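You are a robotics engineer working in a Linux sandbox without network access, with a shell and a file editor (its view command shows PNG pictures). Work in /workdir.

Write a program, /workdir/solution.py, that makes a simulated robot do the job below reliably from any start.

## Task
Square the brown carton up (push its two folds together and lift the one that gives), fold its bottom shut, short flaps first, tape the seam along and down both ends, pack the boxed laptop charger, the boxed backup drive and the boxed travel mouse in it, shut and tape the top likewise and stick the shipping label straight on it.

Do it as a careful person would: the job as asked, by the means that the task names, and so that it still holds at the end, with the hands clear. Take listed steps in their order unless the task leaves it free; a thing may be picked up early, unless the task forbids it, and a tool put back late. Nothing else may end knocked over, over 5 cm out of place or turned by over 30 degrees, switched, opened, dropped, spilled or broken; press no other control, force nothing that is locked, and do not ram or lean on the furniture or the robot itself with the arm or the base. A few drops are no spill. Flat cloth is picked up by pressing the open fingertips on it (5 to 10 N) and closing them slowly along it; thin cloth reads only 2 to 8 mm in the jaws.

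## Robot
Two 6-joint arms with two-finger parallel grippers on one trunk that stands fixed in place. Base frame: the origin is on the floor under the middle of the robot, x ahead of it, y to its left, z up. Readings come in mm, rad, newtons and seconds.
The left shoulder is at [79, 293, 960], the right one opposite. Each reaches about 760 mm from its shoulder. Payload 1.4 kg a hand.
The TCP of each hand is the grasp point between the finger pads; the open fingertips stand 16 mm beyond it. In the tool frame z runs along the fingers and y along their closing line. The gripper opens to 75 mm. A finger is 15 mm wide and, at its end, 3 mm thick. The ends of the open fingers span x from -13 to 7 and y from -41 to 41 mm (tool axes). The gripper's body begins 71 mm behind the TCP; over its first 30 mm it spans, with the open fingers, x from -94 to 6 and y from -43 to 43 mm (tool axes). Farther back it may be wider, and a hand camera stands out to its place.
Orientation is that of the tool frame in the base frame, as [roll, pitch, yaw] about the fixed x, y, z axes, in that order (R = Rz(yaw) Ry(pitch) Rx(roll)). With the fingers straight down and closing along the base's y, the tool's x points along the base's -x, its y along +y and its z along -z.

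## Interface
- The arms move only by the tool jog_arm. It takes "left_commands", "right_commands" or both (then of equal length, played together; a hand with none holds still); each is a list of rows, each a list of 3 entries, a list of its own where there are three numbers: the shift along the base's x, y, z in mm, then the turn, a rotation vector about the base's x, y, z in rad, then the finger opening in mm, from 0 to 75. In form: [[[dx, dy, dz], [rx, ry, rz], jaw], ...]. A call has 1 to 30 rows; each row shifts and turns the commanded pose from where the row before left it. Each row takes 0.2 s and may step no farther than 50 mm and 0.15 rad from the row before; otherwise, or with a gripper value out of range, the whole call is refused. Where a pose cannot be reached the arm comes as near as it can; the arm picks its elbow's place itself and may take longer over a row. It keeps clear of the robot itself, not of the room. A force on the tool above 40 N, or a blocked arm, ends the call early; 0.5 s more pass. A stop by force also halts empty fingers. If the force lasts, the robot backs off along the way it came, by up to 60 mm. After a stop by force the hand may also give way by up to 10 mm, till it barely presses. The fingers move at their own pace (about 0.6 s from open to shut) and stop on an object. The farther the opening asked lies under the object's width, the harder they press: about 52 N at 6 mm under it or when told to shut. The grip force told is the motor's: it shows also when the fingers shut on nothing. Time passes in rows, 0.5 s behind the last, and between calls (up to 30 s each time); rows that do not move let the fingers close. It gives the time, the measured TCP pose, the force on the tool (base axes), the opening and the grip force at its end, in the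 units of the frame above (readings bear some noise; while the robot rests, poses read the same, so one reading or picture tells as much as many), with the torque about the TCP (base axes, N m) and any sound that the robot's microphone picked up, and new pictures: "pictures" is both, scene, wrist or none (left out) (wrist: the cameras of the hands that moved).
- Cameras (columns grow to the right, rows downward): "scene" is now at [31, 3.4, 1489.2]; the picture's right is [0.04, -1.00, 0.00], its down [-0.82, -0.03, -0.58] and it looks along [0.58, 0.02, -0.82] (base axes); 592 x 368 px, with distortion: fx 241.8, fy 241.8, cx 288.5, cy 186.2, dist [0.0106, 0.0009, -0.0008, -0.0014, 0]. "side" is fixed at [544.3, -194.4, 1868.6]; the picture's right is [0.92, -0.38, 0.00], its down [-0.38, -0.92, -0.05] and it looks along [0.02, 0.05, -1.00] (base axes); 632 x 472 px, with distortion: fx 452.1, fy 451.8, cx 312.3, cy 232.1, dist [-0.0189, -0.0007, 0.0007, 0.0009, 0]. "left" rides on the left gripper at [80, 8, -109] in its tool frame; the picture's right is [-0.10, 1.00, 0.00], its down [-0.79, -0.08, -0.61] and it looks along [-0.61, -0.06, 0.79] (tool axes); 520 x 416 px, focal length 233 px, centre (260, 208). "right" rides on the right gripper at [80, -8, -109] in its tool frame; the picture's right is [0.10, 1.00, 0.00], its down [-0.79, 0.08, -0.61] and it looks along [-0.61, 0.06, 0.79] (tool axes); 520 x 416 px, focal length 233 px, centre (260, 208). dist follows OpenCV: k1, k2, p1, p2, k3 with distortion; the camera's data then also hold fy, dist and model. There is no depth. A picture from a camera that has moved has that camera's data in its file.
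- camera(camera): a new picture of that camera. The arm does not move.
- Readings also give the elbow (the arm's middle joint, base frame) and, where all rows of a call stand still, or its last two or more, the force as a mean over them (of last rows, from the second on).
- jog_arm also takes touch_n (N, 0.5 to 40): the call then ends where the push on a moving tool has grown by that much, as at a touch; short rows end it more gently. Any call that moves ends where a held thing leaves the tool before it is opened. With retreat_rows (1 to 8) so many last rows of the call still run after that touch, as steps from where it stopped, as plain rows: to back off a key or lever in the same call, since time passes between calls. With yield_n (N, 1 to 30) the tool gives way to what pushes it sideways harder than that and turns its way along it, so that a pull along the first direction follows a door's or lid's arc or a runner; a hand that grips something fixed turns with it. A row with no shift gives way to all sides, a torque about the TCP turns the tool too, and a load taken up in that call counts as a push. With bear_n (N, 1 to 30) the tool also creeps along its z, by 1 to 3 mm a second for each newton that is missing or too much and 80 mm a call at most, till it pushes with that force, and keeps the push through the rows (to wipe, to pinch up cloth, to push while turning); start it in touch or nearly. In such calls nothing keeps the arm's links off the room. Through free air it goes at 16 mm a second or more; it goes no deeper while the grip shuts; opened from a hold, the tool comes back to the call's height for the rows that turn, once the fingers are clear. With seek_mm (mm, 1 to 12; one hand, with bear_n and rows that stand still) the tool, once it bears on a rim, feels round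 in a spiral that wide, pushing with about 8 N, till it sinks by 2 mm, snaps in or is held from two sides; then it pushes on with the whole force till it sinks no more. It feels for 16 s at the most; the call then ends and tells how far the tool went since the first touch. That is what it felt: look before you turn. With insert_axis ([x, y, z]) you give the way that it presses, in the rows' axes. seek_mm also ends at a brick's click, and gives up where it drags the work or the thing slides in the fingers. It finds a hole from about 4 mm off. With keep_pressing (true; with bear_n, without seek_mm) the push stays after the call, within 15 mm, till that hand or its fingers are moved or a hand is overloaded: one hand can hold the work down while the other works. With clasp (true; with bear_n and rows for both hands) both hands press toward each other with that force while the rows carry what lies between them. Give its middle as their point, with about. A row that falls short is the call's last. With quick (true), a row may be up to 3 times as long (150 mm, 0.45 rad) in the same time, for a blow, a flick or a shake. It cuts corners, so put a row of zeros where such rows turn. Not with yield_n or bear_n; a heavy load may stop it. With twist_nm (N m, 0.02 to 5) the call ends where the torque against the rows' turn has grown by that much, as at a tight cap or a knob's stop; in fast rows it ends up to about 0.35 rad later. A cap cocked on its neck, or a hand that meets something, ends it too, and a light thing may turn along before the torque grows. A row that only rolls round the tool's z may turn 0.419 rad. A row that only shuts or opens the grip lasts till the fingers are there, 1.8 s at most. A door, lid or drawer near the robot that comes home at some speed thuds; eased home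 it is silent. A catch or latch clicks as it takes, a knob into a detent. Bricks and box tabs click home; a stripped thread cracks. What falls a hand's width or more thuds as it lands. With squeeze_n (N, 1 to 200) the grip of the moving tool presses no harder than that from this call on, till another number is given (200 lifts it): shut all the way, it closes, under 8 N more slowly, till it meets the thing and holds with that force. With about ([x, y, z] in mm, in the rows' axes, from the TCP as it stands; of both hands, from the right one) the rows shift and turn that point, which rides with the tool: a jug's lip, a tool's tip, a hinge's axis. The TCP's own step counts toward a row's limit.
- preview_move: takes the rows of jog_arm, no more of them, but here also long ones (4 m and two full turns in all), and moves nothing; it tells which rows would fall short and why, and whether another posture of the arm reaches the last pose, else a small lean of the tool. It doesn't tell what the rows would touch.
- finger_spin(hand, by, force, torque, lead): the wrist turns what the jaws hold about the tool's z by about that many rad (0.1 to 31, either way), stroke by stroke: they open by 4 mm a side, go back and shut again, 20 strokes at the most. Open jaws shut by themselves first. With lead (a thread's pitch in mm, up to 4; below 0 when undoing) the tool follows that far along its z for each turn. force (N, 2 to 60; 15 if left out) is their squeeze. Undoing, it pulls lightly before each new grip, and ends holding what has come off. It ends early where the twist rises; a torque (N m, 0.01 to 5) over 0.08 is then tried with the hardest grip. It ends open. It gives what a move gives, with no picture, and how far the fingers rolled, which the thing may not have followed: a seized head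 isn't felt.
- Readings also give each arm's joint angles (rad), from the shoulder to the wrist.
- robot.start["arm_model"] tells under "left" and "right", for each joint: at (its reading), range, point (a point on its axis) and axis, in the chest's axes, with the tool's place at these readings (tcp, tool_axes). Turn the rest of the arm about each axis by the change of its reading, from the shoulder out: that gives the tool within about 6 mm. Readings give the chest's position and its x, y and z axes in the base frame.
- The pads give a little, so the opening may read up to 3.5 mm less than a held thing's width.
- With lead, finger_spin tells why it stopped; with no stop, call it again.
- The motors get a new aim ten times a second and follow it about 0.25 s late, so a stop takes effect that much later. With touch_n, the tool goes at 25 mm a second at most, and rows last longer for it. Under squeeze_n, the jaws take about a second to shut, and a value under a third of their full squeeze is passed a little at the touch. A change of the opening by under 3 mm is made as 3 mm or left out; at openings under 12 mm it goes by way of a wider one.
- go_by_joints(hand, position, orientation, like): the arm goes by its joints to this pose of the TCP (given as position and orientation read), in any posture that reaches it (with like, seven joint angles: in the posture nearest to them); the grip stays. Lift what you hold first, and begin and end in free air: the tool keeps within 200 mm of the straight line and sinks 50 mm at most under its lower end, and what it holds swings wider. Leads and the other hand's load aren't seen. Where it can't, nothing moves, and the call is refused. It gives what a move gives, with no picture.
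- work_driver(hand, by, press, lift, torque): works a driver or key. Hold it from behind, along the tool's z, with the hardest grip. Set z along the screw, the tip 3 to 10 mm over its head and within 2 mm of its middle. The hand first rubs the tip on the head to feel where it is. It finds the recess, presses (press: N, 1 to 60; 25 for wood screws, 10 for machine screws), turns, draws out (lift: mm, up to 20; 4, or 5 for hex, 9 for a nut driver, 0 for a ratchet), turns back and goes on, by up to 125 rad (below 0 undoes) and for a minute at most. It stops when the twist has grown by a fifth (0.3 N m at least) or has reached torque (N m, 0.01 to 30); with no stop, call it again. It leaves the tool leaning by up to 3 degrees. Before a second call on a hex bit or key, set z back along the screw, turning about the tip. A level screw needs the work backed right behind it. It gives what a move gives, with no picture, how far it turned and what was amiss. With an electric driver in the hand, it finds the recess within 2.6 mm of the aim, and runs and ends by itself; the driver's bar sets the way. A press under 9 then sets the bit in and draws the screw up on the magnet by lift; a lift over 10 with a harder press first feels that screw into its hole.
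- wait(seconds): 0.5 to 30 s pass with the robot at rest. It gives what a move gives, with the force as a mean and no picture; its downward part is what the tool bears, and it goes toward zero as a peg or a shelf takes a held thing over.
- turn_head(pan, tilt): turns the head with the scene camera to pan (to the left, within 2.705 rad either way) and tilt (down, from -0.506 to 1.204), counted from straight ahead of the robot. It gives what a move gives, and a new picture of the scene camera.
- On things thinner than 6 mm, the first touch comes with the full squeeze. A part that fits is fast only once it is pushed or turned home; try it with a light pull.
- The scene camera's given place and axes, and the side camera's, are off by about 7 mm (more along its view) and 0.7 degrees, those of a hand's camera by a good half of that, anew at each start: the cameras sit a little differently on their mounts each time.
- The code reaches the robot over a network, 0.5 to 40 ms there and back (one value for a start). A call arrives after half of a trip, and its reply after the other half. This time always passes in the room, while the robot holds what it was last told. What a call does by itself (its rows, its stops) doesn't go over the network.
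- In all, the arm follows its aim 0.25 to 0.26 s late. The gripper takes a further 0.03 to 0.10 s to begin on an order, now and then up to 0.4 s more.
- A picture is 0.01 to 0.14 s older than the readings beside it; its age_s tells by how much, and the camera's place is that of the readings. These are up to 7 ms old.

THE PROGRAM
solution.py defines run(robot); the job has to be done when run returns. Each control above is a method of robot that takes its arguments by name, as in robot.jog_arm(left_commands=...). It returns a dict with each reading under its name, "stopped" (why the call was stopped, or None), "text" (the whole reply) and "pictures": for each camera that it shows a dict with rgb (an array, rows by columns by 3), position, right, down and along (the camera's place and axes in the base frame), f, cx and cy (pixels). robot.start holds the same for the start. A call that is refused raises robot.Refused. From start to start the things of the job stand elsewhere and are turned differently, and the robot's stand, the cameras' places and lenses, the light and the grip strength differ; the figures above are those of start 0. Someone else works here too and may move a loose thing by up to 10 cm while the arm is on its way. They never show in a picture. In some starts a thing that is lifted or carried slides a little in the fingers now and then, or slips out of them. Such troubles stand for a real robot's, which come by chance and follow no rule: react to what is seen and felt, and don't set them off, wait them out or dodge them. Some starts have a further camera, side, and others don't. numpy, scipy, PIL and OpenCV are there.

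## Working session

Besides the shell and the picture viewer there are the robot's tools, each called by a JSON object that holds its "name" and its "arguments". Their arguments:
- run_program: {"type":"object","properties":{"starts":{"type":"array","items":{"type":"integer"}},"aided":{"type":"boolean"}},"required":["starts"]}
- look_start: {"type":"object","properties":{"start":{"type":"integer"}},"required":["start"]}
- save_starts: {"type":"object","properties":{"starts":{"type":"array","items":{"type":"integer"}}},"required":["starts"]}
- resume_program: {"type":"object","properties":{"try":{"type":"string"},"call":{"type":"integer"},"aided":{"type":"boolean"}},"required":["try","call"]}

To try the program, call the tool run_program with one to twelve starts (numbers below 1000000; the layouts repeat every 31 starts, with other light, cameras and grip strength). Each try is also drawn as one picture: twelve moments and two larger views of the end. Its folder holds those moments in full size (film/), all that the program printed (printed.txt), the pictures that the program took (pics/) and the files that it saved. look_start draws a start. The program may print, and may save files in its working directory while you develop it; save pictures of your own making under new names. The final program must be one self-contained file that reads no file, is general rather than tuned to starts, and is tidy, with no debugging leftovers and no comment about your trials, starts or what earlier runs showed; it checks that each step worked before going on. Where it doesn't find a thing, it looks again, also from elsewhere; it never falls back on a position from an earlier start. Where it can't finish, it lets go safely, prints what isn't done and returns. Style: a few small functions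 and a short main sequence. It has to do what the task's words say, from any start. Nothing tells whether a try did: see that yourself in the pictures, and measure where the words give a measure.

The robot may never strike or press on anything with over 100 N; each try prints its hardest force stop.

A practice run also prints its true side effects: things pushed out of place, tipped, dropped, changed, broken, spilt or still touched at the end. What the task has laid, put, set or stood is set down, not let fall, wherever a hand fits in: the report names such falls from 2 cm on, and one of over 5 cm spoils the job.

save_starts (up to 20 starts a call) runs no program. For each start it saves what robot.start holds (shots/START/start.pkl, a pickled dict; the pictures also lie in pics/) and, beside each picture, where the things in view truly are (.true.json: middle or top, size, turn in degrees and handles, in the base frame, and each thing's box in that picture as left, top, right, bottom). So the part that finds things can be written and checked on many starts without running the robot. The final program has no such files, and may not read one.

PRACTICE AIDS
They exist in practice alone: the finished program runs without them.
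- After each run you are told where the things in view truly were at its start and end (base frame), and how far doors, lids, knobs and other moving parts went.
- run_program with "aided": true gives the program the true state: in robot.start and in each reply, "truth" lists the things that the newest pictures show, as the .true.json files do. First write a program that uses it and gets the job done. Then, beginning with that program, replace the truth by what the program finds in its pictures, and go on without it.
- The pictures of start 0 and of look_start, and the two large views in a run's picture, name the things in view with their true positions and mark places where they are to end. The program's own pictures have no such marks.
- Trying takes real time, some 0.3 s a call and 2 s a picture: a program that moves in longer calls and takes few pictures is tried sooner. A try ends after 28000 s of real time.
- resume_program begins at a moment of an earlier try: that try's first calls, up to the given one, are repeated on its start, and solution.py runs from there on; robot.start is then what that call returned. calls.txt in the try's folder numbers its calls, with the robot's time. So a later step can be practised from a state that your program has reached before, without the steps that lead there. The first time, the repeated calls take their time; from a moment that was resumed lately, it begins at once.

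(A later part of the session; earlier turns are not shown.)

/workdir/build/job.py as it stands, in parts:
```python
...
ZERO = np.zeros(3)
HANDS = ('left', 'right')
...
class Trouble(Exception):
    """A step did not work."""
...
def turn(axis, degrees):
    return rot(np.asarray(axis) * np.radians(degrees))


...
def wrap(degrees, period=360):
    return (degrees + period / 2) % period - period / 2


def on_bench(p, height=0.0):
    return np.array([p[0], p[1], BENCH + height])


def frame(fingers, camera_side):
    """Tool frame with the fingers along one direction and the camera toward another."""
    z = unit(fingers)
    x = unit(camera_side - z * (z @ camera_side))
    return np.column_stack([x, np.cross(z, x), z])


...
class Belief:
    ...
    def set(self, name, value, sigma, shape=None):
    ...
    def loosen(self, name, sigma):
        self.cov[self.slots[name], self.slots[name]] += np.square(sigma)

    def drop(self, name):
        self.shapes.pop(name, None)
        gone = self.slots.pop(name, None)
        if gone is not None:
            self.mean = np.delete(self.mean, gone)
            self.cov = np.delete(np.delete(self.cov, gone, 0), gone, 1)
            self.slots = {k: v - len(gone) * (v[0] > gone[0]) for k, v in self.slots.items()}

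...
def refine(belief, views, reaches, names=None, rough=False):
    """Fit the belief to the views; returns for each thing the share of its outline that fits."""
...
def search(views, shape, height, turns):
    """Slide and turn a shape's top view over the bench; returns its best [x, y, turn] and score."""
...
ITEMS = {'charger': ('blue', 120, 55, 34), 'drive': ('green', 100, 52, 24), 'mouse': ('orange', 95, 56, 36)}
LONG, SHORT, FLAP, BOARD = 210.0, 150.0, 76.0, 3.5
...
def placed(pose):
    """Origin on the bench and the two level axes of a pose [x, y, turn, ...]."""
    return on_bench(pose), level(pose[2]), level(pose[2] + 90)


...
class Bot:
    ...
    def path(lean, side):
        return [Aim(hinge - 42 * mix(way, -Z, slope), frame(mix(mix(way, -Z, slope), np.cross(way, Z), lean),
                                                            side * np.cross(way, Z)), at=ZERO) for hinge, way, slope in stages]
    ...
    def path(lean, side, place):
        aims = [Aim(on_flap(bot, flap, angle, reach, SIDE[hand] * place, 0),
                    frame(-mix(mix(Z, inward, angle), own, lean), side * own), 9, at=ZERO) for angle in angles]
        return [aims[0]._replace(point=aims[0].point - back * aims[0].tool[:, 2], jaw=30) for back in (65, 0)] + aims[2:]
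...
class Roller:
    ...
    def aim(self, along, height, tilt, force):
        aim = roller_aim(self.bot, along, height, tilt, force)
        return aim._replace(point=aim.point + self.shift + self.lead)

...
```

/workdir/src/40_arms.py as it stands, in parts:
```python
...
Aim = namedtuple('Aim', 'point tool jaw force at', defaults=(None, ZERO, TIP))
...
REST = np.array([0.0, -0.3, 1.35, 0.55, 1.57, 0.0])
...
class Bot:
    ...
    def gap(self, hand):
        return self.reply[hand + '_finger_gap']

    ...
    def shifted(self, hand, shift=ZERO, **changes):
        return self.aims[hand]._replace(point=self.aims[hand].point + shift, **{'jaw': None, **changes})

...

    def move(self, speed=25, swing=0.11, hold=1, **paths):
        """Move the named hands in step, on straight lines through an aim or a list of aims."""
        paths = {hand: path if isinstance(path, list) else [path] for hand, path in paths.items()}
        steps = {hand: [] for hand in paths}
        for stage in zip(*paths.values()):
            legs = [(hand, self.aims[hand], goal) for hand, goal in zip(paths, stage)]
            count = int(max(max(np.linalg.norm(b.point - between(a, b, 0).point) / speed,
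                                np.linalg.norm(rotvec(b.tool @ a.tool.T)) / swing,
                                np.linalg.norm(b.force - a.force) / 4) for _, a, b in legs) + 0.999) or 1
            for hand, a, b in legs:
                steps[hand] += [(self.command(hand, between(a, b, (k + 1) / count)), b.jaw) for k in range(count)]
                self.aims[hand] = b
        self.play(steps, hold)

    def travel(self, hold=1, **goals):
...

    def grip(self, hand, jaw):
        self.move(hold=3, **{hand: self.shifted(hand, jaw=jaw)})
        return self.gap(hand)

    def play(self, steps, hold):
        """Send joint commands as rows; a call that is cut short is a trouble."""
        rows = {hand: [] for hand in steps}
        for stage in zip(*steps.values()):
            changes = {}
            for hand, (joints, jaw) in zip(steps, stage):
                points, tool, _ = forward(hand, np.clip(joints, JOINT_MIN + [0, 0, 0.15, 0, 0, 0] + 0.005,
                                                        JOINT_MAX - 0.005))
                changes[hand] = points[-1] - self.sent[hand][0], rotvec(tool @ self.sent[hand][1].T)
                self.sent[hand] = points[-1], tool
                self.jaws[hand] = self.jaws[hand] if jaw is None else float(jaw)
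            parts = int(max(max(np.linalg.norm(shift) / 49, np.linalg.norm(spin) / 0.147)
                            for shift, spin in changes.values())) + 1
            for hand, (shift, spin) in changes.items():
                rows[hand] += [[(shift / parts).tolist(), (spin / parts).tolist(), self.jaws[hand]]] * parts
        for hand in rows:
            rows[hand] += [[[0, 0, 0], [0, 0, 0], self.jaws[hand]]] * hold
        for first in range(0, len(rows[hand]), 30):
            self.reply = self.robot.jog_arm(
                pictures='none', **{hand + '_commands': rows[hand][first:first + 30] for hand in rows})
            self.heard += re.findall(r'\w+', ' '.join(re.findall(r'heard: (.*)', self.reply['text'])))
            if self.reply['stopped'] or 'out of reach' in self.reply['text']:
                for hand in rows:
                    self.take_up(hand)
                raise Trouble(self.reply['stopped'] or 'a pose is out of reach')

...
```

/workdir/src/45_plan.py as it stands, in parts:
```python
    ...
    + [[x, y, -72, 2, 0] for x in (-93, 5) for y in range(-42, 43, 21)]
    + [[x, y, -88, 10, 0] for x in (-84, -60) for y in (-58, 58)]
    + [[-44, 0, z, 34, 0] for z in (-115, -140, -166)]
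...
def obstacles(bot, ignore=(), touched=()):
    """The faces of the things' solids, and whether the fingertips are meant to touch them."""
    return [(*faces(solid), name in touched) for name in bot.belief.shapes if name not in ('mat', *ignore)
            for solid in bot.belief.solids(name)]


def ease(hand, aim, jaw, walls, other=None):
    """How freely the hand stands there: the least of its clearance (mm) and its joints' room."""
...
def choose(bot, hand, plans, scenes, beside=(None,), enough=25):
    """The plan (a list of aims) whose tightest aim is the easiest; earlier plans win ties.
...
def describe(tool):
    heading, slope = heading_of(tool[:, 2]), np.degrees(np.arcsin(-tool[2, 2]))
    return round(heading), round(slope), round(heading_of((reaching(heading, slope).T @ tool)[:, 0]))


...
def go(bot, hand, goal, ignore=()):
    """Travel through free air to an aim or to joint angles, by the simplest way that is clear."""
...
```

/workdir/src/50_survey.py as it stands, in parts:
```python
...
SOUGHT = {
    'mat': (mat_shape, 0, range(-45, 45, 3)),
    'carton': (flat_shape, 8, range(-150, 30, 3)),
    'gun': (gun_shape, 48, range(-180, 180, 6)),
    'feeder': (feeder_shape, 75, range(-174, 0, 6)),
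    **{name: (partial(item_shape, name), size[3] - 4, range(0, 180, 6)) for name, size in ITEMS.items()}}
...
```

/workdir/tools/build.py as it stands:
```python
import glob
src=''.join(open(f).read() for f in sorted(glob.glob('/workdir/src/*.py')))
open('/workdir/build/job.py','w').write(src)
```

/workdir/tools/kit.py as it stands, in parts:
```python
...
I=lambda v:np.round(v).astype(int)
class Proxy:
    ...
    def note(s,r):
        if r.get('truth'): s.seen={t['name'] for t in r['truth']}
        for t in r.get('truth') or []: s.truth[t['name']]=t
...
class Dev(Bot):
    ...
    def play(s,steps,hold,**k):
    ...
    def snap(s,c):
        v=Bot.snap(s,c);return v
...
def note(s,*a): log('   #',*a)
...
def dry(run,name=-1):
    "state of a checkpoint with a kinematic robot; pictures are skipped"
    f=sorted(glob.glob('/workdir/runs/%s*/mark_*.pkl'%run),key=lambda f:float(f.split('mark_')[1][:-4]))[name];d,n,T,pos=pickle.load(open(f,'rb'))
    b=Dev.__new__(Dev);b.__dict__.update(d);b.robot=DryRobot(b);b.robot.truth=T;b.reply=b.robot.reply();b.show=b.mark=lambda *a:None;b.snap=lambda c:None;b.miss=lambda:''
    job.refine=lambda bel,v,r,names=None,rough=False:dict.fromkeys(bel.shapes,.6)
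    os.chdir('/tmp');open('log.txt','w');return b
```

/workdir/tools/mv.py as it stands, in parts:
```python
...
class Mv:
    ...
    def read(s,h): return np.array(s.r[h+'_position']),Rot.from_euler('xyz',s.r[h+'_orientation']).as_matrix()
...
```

```bash
cd /workdir && python3 - <<'EOF'
s=open('/workdir/src/45_plan.py').read()
s=s.replace("+ [[x, y, -88, 10, 0] for x in (-84, -60) for y in (-58, 58)]","+ [[x, 58 * side, -88, 10, -side] for x in (-84, -60) for side in (1, -1)]")
open('/workdir/src/45_plan.py','w').write(s)
s=open('/workdir/src/40_arms.py').read()
s=s.replace("def move(self, speed=25, swing=0.11, hold=1, **paths):","def move(self, speed=25, swing=0.11, hold=1, squeeze=None, **paths):")
s=s.replace("        self.play(steps, hold)\n","        self.play(steps, hold, **({'squeeze_n': squeeze} if squeeze else {}))\n")
s=s.replace("""    def grip(self, hand, jaw):
        self.move(hold=3, **{hand: self.shifted(hand, jaw=jaw)})""","""    def grip(self, hand, jaw, squeeze=200):
        self.move(hold=3 if squeeze == 200 else 7, squeeze=squeeze, **{hand: self.shifted(hand, jaw=jaw)})""")
s=s.replace("def play(self, steps, hold):","def play(self, steps, hold, **options):")
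s=s.replace("pictures='none', **{hand","pictures='none', **options, **{hand")
open('/workdir/src/40_arms.py','w').write(s)
s=open('/workdir/src/50_survey.py').read()
s+='''

def relocate(bot, name, cameras):
    """Look for a loose thing again, wherever it may be now; tells whether it is still where it was."""
    views, before = [bot.snap(camera) for camera in cameras], bot.belief[name]
    pose, score = search(views, *SOUGHT[name])
    period = 180 if name in ITEMS else 360
    there = np.hypot(*(pose - before)[:2]) < 14 and abs(wrap(pose[2] - before[2], period)) < 14
    if there:
        bot.belief.loosen(name, [3, 3, 3])
    else:
        bot.belief.set(name, pose, [10, 10, 6], SOUGHT[name][0])
    fit = refine(bot.belief, views, (14, 9, 6, 4))[name]
    bot.note('relocate', name, there, round(score, 2), round(fit, 2), before, bot.belief[name])
    return there
'''
open('/workdir/src/50_survey.py','w').write(s)
EOF
cat > src/70_pack.py <<'EOF'


# ---------------------------------------------------------------- packing

PACKING = {'drive': (1, 0), 'charger': (-1, 0), 'mouse': (1, ITEMS['drive'][3])}
ROW, ITEM_SQUEEZE, OVER_FLAPS = 33.0, 18, 190.0


def item_aim(name, pose, grasp, lift=0.0, jaw=None):
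    """The hand round the top of an item that lies at pose; the grasp is given in the item's axes."""
    return Aim(on_bench(pose, ITEMS[name][3] + lift), turn(Z, pose[2]) @ grasp, jaw, at=ZERO)


def item_grasps(pitches, tilts):
    return [turn(X, tilt) @ turn(Y, pitch) @ frame(-Z, side * X)
            for _, pitch, tilt in sorted((abs(p) + 3 * abs(t), p, t) for p in pitches for t in tilts) for side in (1, -1)]


def pick_path(bot, name, grasp):
    return [item_aim(name, bot.belief[name], grasp, lift, 75) for lift in (70, 0)]


def pick_item(bot, hand, name, plan):
    """Go over an item, look whether it is still there, and lift it; plan gives the aims for this and what follows."""
    for _ in range(4):
        aims, yaw = plan(), bot.belief[name][2]
        go(bot, hand, aims[0])
        if relocate(bot, name, ['scene', hand]):
            break
    grasp = turn(Z, -yaw) @ aims[1].tool
    hover, down = pick_path(bot, name, grasp)
    bot.move(10, **{hand: [hover._replace(point=down.point + 30 * Z), down]})
    if abs(bot.grip(hand, 0, ITEM_SQUEEZE) - ITEMS[name][2] + 1) > 4:
        raise Trouble(f'the {name} is not in the fingers')
    bot.belief.drop(name)
    bot.move(10, **{hand: bot.shifted(hand, 30 * Z)})
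    return aims[2:]


def put_item(bot, hand, name, aims):
    """Carry an item through some aims, and let it go at the last."""
    bot.move(18, **{hand: aims[:-1]})
    bot.move(6, **{hand: aims[-1]})
    if bot.gap(hand) < ITEMS[name][2] - 5:
        raise Trouble(f'the {name} has slipped from the fingers')
    bot.grip(hand, ITEMS[name][2] + 8)


def stow_paths(bot, name, grasp):
    """Ways from over the flaps down to the item's place in the carton, the hand leaning toward the middle."""
    pose, (row, under) = bot.belief['carton'], PACKING[name]
    origin, u, v = placed(pose)
    for tilt, yaw, along in product((9, 13), (0, 180), (0, -6, 6, -12, 12)):
        tool = turn(u, row * tilt) @ turn(Z, pose[2] + yaw) @ grasp
        floor = 2 * BOARD + under + ITEMS[name][2] / 2 * np.sin(np.radians(tilt))
        yield [Aim(origin + along * u + (row * ROW - inset) * v * 1 + (ITEMS[name][3] + lift) * Z, tool, at=ZERO)
               for lift, inset in zip(np.linspace(OVER_FLAPS, floor, 10), row * np.linspace(25, 0, 10))]


def stow_plan(bot, name):
    jaw, scene = ITEMS[name][2] + 6, obstacles(bot, [name])
    plans = ([*pick_path(bot, name, grasp), item_aim(name, bot.belief[name], grasp, OVER_FLAPS, jaw), *path]
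             for grasp in item_grasps((0, 8, -8, 16, -16), (0,)) for path in stow_paths(bot, name, grasp))
    return [aim._replace(jaw=None) if k > 1 else aim for k, aim in enumerate(choose(bot, 'right', plans, [scene], enough=7))]
EOF
python3 tools/build.py; cat > tools/g3.py <<'EOF'
import sys; sys.path.insert(0,'/workdir/tools')
from kit import *
b=dry('097');b.note=print
b.belief.mean[b.belief.slots['carton'][:2]]=440,-165
for h in HANDS: go(b,h,REST)
for n in ITEMS:b.belief.drop(n)
for name in PACKING:
    for pose in([350,30,90],[350,30,0],[380,40,130]):
        b.belief.set(name,pose,[1,1,1],SOUGHT[name][0]);t=time.time()
        try:
            a=stow_plan(b,name);sc=obstacles(b,[name]);print(name,pose,'%.1fs'%(time.time()-t),[round(ease('right',x,ITEMS[name][2]+6,sc)) for x in a],I(a[-1].point),describe(a[-1].tool))
        except Trouble as e:print(name,pose,e)
        b.belief.drop(name)
EOF
python3 tools/g3.py
```

```text
ease right -2 (90, 82, 0)
drive [350, 30, 90] the right hand finds no room
ease right -2 (0, 82, 0)
drive [350, 30, 0] the right hand finds no room
ease right -9 (0, 90, 50)
drive [380, 40, 130] the right hand finds no room
ease right 0 (90, 82, 0)
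charger [350, 30, 90] 0.2s [15, 6, 10, 44, 36, 32, 28, 23, 19, 10, 0, 1, 1] [ 473 -153  785] (-2, 78, 49)
ease right 0 (0, 82, 0)
charger [350, 30, 0] 0.2s [17, 15, 9, 44, 36, 32, 28, 23, 19, 10, 0, 1, 1] [ 473 -153  785] (-2, 78, 49)
ease right -11 (0, 90, 50)
charger [380, 40, 130] the right hand finds no room
ease right -5 (90, 74, 0)
mouse [350, 30, 90] the right hand finds no room
ease right -5 (0, 74, 0)
mouse [350, 30, 0] the right hand finds no room
ease right -13 (0, 90, 50)
mouse [380, 40, 130] the right hand finds no room
```

```bash
cd /workdir && wc -l src/*.py && cat src/70_pack.py && cat tools/g3.py
```

```text
  141 src/10_base.py
  320 src/20_sight.py
   84 src/30_things.py
  146 src/40_arms.py
  130 src/45_plan.py
   91 src/50_survey.py
   35 src/60_gun.py
  126 src/62_square.py
  181 src/64_flaps.py
  113 src/66_tape.py
   62 src/68_turn.py
   64 src/70_pack.py
 1493 total


# ---------------------------------------------------------------- packing

PACKING = {'drive': (1, 0), 'charger': (-1, 0), 'mouse': (1, ITEMS['drive'][3])}
ROW, ITEM_SQUEEZE, OVER_FLAPS = 33.0, 18, 190.0


def item_aim(name, pose, grasp, lift=0.0, jaw=None):
    """The hand round the top of an item that lies at pose; the grasp is given in the item's axes."""
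    return Aim(on_bench(pose, ITEMS[name][3] + lift), turn(Z, pose[2]) @ grasp, jaw, at=ZERO)


def item_grasps(pitches, tilts):
    return [turn(X, tilt) @ turn(Y, pitch) @ frame(-Z, side * X)
            for _, pitch, tilt in sorted((abs(p) + 3 * abs(t), p, t) for p in pitches for t in tilts) for side in (1, -1)]


def pick_path(bot, name, grasp):
    return [item_aim(name, bot.belief[name], grasp, lift, 75) for lift in (70, 0)]


def pick_item(bot, hand, name, plan):
    """Go over an item, look whether it is still there, and lift it; plan gives the aims for this and what follows."""
    for _ in range(4):
        aims, yaw = plan(), bot.belief[name][2]
        go(bot, hand, aims[0])
        if relocate(bot, name, ['scene', hand]):
            break
    grasp = turn(Z, -yaw) @ aims[1].tool
    hover, down = pick_path(bot, name, grasp)
    bot.move(10, **{hand: [hover._replace(point=down.point + 30 * Z), down]})
    if abs(bot.grip(hand, 0, ITEM_SQUEEZE) - ITEMS[name][2] + 1) > 4:
        raise Trouble(f'the {name} is not in the fingers')
    bot.belief.drop(name)
    bot.move(10, **{hand: bot.shifted(hand, 30 * Z)})
    return aims[2:]


def put_item(bot, hand, name, aims):
    """Carry an item through some aims, and let it go at the last."""
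    bot.move(18, **{hand: aims[:-1]})
    bot.move(6, **{hand: aims[-1]})
    if bot.gap(hand) < ITEMS[name][2] - 5:
        raise Trouble(f'the {name} has slipped from the fingers')
    bot.grip(hand, ITEMS[name][2] + 8)


def stow_paths(bot, name, grasp):
    """Ways from over the flaps down to the item's place in the carton, the hand leaning toward the middle."""
    pose, (row, under) = bot.belief['carton'], PACKING[name]
    origin, u, v = placed(pose)
    for tilt, yaw, along in product((9, 13), (0, 180), (0, -6, 6, -12, 12)):
        tool = turn(u, row * tilt) @ turn(Z, pose[2] + yaw) @ grasp
        floor = 2 * BOARD + under + ITEMS[name][2] / 2 * np.sin(np.radians(tilt))
        yield [Aim(origin + along * u + (row * ROW - inset) * v * 1 + (ITEMS[name][3] + lift) * Z, tool, at=ZERO)
               for lift, inset in zip(np.linspace(OVER_FLAPS, floor, 10), row * np.linspace(25, 0, 10))]


def stow_plan(bot, name):
    jaw, scene = ITEMS[name][2] + 6, obstacles(bot, [name])
    plans = ([*pick_path(bot, name, grasp), item_aim(name, bot.belief[name], grasp, OVER_FLAPS, jaw), *path]
             for grasp in item_grasps((0, 8, -8, 16, -16), (0,)) for path in stow_paths(bot, name, grasp))
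    return [aim._replace(jaw=None) if k > 1 else aim for k, aim in enumerate(choose(bot, 'right', plans, [scene], enough=7))]
import sys; sys.path.insert(0,'/workdir/tools')
from kit import *
b=dry('097');b.note=print
b.belief.mean[b.belief.slots['carton'][:2]]=440,-165
for h in HANDS: go(b,h,REST)
for n in ITEMS:b.belief.drop(n)
for name in PACKING:
    for pose in([350,30,90],[350,30,0],[380,40,130]):
        b.belief.set(name,pose,[1,1,1],SOUGHT[name][0]);t=time.time()
        try:
            a=stow_plan(b,name);sc=obstacles(b,[name]);print(name,pose,'%.1fs'%(time.time()-t),[round(ease('right',x,ITEMS[name][2]+6,sc)) for x in a],I(a[-1].point),describe(a[-1].tool))
        except Trouble as e:print(name,pose,e)
        b.belief.drop(name)
```

```bash
cd /workdir && cat src/40_arms.py src/45_plan.py
```

```text
# ---------------------------------------------------------------- moving the arms

Aim = namedtuple('Aim', 'point tool jaw force at', defaults=(None, ZERO, TIP))
Aim.__doc__ = 'The tool point at goes to point and exerts force there; jaw None leaves the grip.'
GIVE = np.r_[[0.28] * 3, [0.03] * 3]
REST = np.array([0.0, -0.3, 1.35, 0.55, 1.57, 0.0])


def tcp_of(aim):
    return aim.point - aim.tool @ aim.at


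def aim_of(hand, joints):
    points, tool, _ = forward(hand, joints)
    return Aim(points[-1] + tool @ TIP, tool)


def between(a, b, share):
    start = tcp_of(a) + a.tool @ b.at
    return Aim(start + share * (b.point - start), rot(share * rotvec(b.tool @ a.tool.T)) @ a.tool,
               b.jaw, a.force + share * (b.force - a.force), b.at)


class Bot:
    """The robot, with its arms' errors taken out as far as the pictures have shown them."""

    def __init__(self, robot):
        self.robot, self.reply, self.belief = robot, robot.start, Belief()
        self.belief.set('scene', 0, HEAD_SIGMA)
        self.mounts, self.sent, self.aims, self.bench_colours = {}, {}, {}, {}
        self.jaws, self.heard = dict.fromkeys(HANDS, 75.0), []
        self.loads = dict.fromkeys(HANDS, (0.0, ZERO))
        for hand in HANDS:
            self.belief.set(hand, 0, ARM_SIGMA)
            self.take_up(hand)
            (tcp, tool), (eye, axes) = self.sent[hand], camera_pose(robot.start['pictures'][hand])
            self.mounts[hand] = tool.T @ (eye - tcp), tool.T @ axes

    def note(self, *words):
        pass

    def take_up(self, hand):
        """Go on from where the hand has got to."""
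        self.sent[hand] = (np.array(self.reply[hand + '_position'], float),
                           Rotation.from_euler('xyz', self.reply[hand + '_orientation']).as_matrix())
        self.aims[hand] = self.where(hand)

    def readings(self, hand):
        return np.delete(self.reply[hand + '_joint angles'], 2)

    def joints(self, hand):
        """The joint readings, less what the links give under load."""
        return self.readings(hand) - GIVE * (inverse(hand, *self.sent[hand])[0] - self.readings(hand))

    def where(self, hand, at=TIP):
        points, tool, _ = true_arm(hand, self.joints(hand), self.belief[hand])
        return Aim(points[-1] + tool @ at, tool, at=at)

    def gap(self, hand):
        return self.reply[hand + '_finger_gap']

    def force(self, hand):
        return np.array(self.reply.get(hand + '_mean force', self.reply[hand + '_contact_force']))

    def shifted(self, hand, shift=ZERO, **changes):
        return self.aims[hand]._replace(point=self.aims[hand].point + shift, **{'jaw': None, **changes})

    def command(self, hand, aim):
        """The joint command that brings the true tool to the aim, bearing its force and load."""
        errors = self.belief[hand]
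        joints = inverse(hand, tcp_of(aim) - errors[6:9], aim.tool)[0]
        points, _, axes = forward(hand, joints)
        weight, middle = self.loads[hand]
        moments = (np.cross(aim.point - points[:6], aim.force)
                   + np.cross(tcp_of(aim) + aim.tool @ middle - points[:6], weight * Z))
        bearing = (1 + GIVE) * (axes * moments).sum(1) / STIFFNESS
        return joints - errors[:6] - droop(hand, joints) + bearing

    def move(self, speed=25, swing=0.11, hold=1, squeeze=None, **paths):
        """Move the named hands in step, on straight lines through an aim or a list of aims."""
        paths = {hand: path if isinstance(path, list) else [path] for hand, path in paths.items()}
        steps = {hand: [] for hand in paths}
        for stage in zip(*paths.values()):
            legs = [(hand, self.aims[hand], goal) for hand, goal in zip(paths, stage)]
            count = int(max(max(np.linalg.norm(b.point - between(a, b, 0).point) / speed,
                                np.linalg.norm(rotvec(b.tool @ a.tool.T)) / swing,
                                np.linalg.norm(b.force - a.force) / 4) for _, a, b in legs) + 0.999) or 1
            for hand, a, b in legs:
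                steps[hand] += [(self.command(hand, between(a, b, (k + 1) / count)), b.jaw) for k in range(count)]
                self.aims[hand] = b
        self.play(steps, hold, **({'squeeze_n': squeeze} if squeeze else {}))

    def travel(self, hold=1, **goals):
        """Move the named hands through free air by their joints, to aims or joint angles."""
        legs = {}
        for hand, goal in goals.items():
            goal = goal if isinstance(goal, Aim) else aim_of(hand, goal)
            legs[hand] = inverse(hand, *self.sent[hand])[0], self.command(hand, goal), goal.jaw
            self.aims[hand] = goal
        count = int(max(abs(b - a) @ [9, 6, 6, 5, 5, 4] for a, b, _ in legs.values()) * 0.8) + 2
        shares = (1 - np.cos(np.pi * np.arange(1, count + 1) / count)) / 4 + np.arange(1, count + 1) / count / 2
        self.play({hand: [(a + share * (b - a), jaw) for share in shares]
                   for hand, (a, b, jaw) in legs.items()}, hold)

    def grip(self, hand, jaw, squeeze=200):
        self.move(hold=3 if squeeze == 200 else 7, squeeze=squeeze, **{hand: self.shifted(hand, jaw=jaw)})
        return self.gap(hand)

    def play(self, steps, hold, **options):
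        """Send joint commands as rows; a call that is cut short is a trouble."""
        rows = {hand: [] for hand in steps}
        for stage in zip(*steps.values()):
            changes = {}
            for hand, (joints, jaw) in zip(steps, stage):
                points, tool, _ = forward(hand, np.clip(joints, JOINT_MIN + [0, 0, 0.15, 0, 0, 0] + 0.005,
                                                        JOINT_MAX - 0.005))
                changes[hand] = points[-1] - self.sent[hand][0], rotvec(tool @ self.sent[hand][1].T)
                self.sent[hand] = points[-1], tool
                self.jaws[hand] = self.jaws[hand] if jaw is None else float(jaw)
            parts = int(max(max(np.linalg.norm(shift) / 49, np.linalg.norm(spin) / 0.147)
                            for shift, spin in changes.values())) + 1
            for hand, (shift, spin) in changes.items():
                rows[hand] += [[(shift / parts).tolist(), (spin / parts).tolist(), self.jaws[hand]]] * parts
        for hand in rows:
            rows[hand] += [[[0, 0, 0], [0, 0, 0], self.jaws[hand]]] * hold
        for first in range(0, len(rows[hand]), 30):
            self.reply = self.robot.jog_arm(
                pictures='none', **options, **{hand + '_commands': rows[hand][first:first + 30] for hand in rows})
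            self.heard += re.findall(r'\w+', ' '.join(re.findall(r'heard: (.*)', self.reply['text'])))
            if self.reply['stopped'] or 'out of reach' in self.reply['text']:
                for hand in rows:
                    self.take_up(hand)
                raise Trouble(self.reply['stopped'] or 'a pose is out of reach')

    def snap(self, camera):
        picture = self.robot.camera(camera=camera)['pictures'][camera]
        if camera == 'scene':
            view = View(camera, picture)
        else:
            view = View(camera, picture, self.joints(camera), self.mounts[camera])
        view.place(self.belief)
        if camera in self.bench_colours:
            view.classify(self.bench_colours[camera])
        return view


# ---------------------------------------------------------------- keeping clear

HAND_BALLS = np.array(
    [[x, side * (2 + 3 * t), 16 - 87 * t, 3 + 2 * t, side] for t in np.linspace(0.15, 1, 6)
     for x in np.linspace(-9 - 81 * t, 3, 2 + int(4 * t)) for side in (1, -1)]
    + [[x, y, z, 10, 0] for x in range(-84, 0, 20) for y in (-33, 0, 33) for z in (-81, -93)]
    + [[x, y, -72, 2, 0] for x in (-93, 5) for y in range(-42, 43, 21)]
    + [[x, 58 * side, -88, 10, -side] for x in (-84, -60) for side in (1, -1)]
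    + [[-44, 0, z, 34, 0] for z in (-115, -140, -166)]
    + [[x, 0, -116, 7, 0] for x in range(0, 61, 15)] + [[83, 0, -109, 19, 0]], float)
RADII = np.r_[HAND_BALLS[:, 3], [42] * 2, [36] * 12]
BERTHS = np.r_[np.maximum(HAND_BALLS[:, 3] + 4, 1.65 * HAND_BALLS[:, 3] - 1), 50, 46, 46, 46, 50, 56, 70, 90, 112,
               112, 90, 80, 80, 80]
FROM_TIP = np.r_[np.clip((TIP[2] - HAND_BALLS[:, 2]) / 100, 0.15, 1), [1] * 14]


def balls(hand, aim, jaw):
    """Centres of balls that fill the hand and the arm, and the room to the joints' limits."""
    joints, room = inverse(hand, tcp_of(aim), aim.tool)
    points = forward(hand, joints)[0]
    local = HAND_BALLS[:, :3] + HAND_BALLS[:, 4:] * jaw / 2 * Y
    return np.vstack([tcp_of(aim) + local @ aim.tool.T, np.linspace(points[4], points[3], 2),
                      np.linspace(points[3], points[2], 7), np.linspace(points[2], points[1], 5)]), room


def obstacles(bot, ignore=(), touched=()):
    """The faces of the things' solids, and whether the fingertips are meant to touch them."""
    return [(*faces(solid), name in touched) for name in bot.belief.shapes if name not in ('mat', *ignore)
            for solid in bot.belief.solids(name)]


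def ease(hand, aim, jaw, walls, other=None):
    """How freely the hand stands there: the least of its clearance (mm) and its joints' room."""
    centres, room = balls(hand, aim, jaw)
    gaps = [ROOM_LEFT - centres[:, 1] - RADII]
    for normals, offsets, touched in walls + [(Z[None], BENCH, True)]:
        gap = (centres @ normals.T - offsets).max(1) - RADII
        gaps.append((gap + 2) / FROM_TIP if touched else gap)
    if other is not None:
        gaps.append((cdist(centres, other[0]) - BERTHS).min(1) - BERTHS)
    return min(2 * room, np.min(gaps))


def other_hand(hand):
    return HANDS[hand == 'left']


def choose(bot, hand, plans, scenes, beside=(None,), enough=25):
    """The plan (a list of aims) whose tightest aim is the easiest; earlier plans win ties.

    scenes are the obstacles, and beside the other hand's aims, at each step of a plan.
    """
    mate = other_hand(hand)
    others = [aim and balls(mate, aim, bot.jaws[mate] if aim.jaw is None else aim.jaw) for aim in beside]
    best, best_ease = None, -np.inf
    for plan in plans:
        least, jaw = enough, bot.jaws[hand]
        for aim in plan:
            if least > best_ease:
                least = min(least, 2 * inverse(hand, tcp_of(aim), aim.tool)[1])
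        for aim, walls, other in zip(plan, cycle(scenes), cycle(others)):
            jaw = jaw if aim.jaw is None else aim.jaw
            if least > best_ease:
                least = min(least, ease(hand, aim, jaw, walls, other))
        if least > best_ease:
            best, best_ease = plan, least
        if best_ease >= enough:
            break
    bot.note('ease', hand, round(best_ease), describe(best[0].tool))
    if best_ease < 0:
        raise Trouble(f'the {hand} hand finds no room')
    return best


def describe(tool):
    heading, slope = heading_of(tool[:, 2]), np.degrees(np.arcsin(-tool[2, 2]))
    return round(heading), round(slope), round(heading_of((reaching(heading, slope).T @ tool)[:, 0]))


TOOLS = [reaching(heading, slope, roll) for slope in (60, 70, 50, 80, 40, 30, 20)
         for heading in range(-140, 141, 20) for roll in range(-180, 180, 30)]


def go(bot, hand, goal, ignore=()):
    """Travel through free air to an aim or to joint angles, by the simplest way that is clear."""
    goal = goal if isinstance(goal, Aim) else aim_of(hand, goal)
    start, end = bot.joints(hand), inverse(hand, tcp_of(goal), goal.tool)[0]
    walls, mate, jaw = obstacles(bot, ignore), other_hand(hand), max(bot.jaws[hand], goal.jaw or 0)
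    other = balls(mate, bot.where(mate), bot.jaws[mate])

    def above(joints):
        points, tool, _ = forward(hand, joints)
        lifted = [inverse(hand, points[-1] + up * Z - back * tool[:, 2], tool)[0]
                  for up, back in ((80, 0), (50, 60), (150, 30))]
        return [[], *([np.clip(q, JOINT_MIN + 0.05, JOINT_MAX - 0.05)] for q in lifted)]

    @cache
    def leg_ease(a, b):
        stops = np.linspace(a, b, int(abs(np.subtract(a, b)) @ JOINT_SWEEP / 45) + 3)[1:]
        return min(ease(hand, aim_of(hand, np.clip(q, JOINT_MIN + 0.2, JOINT_MAX - 0.2)), jaw, walls, other)
                   for q in stops)
    middles = [[], [(start + end) / 2 + [0, -0.3, -0.1, 0.2, 0, 0]], [(start + end) / 4 + REST / 2], [REST],
               [np.r_[q[0], REST[1:3], q[3:]] for q in (start, end)]]
    ways = sorted((a + b + c for a, b, c in product(above(start), middles, above(end))), key=len)
    enough = min(20, *(leg_ease(tuple(q), tuple(q)) for q in (start, end)))
    best, best_ease = [], -np.inf
    for way in ways:
        stops, least = [tuple(q) for q in (start, *way, end)], np.inf
        for leg in zip(stops, stops[1:]):
            least = min(least, leg_ease(*leg)) if least > best_ease else least
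        if least > best_ease:
            best, best_ease = way, least
        if best_ease >= enough - 1:
            break
    if best_ease < 8:
        bot.note('way', hand, len(best), round(best_ease), round(enough))
    for joints in best:
        bot.travel(hold=0, **{hand: joints})
    bot.travel(**{hand: goal})


def pointing_at(hand, target, distance):
    """Aims from which the hand's camera has the target in the free half of its picture."""
    straight = heading_of(target - shoulder(hand))
    for slope in (55, 45, 65, 35):
        for heading in straight - SIDE[hand] * np.array([25, 10, 40, -5]):
            tool = reaching(heading, slope)
            yield [Aim(target - tool @ [10, 0, distance], tool, 75)]
```

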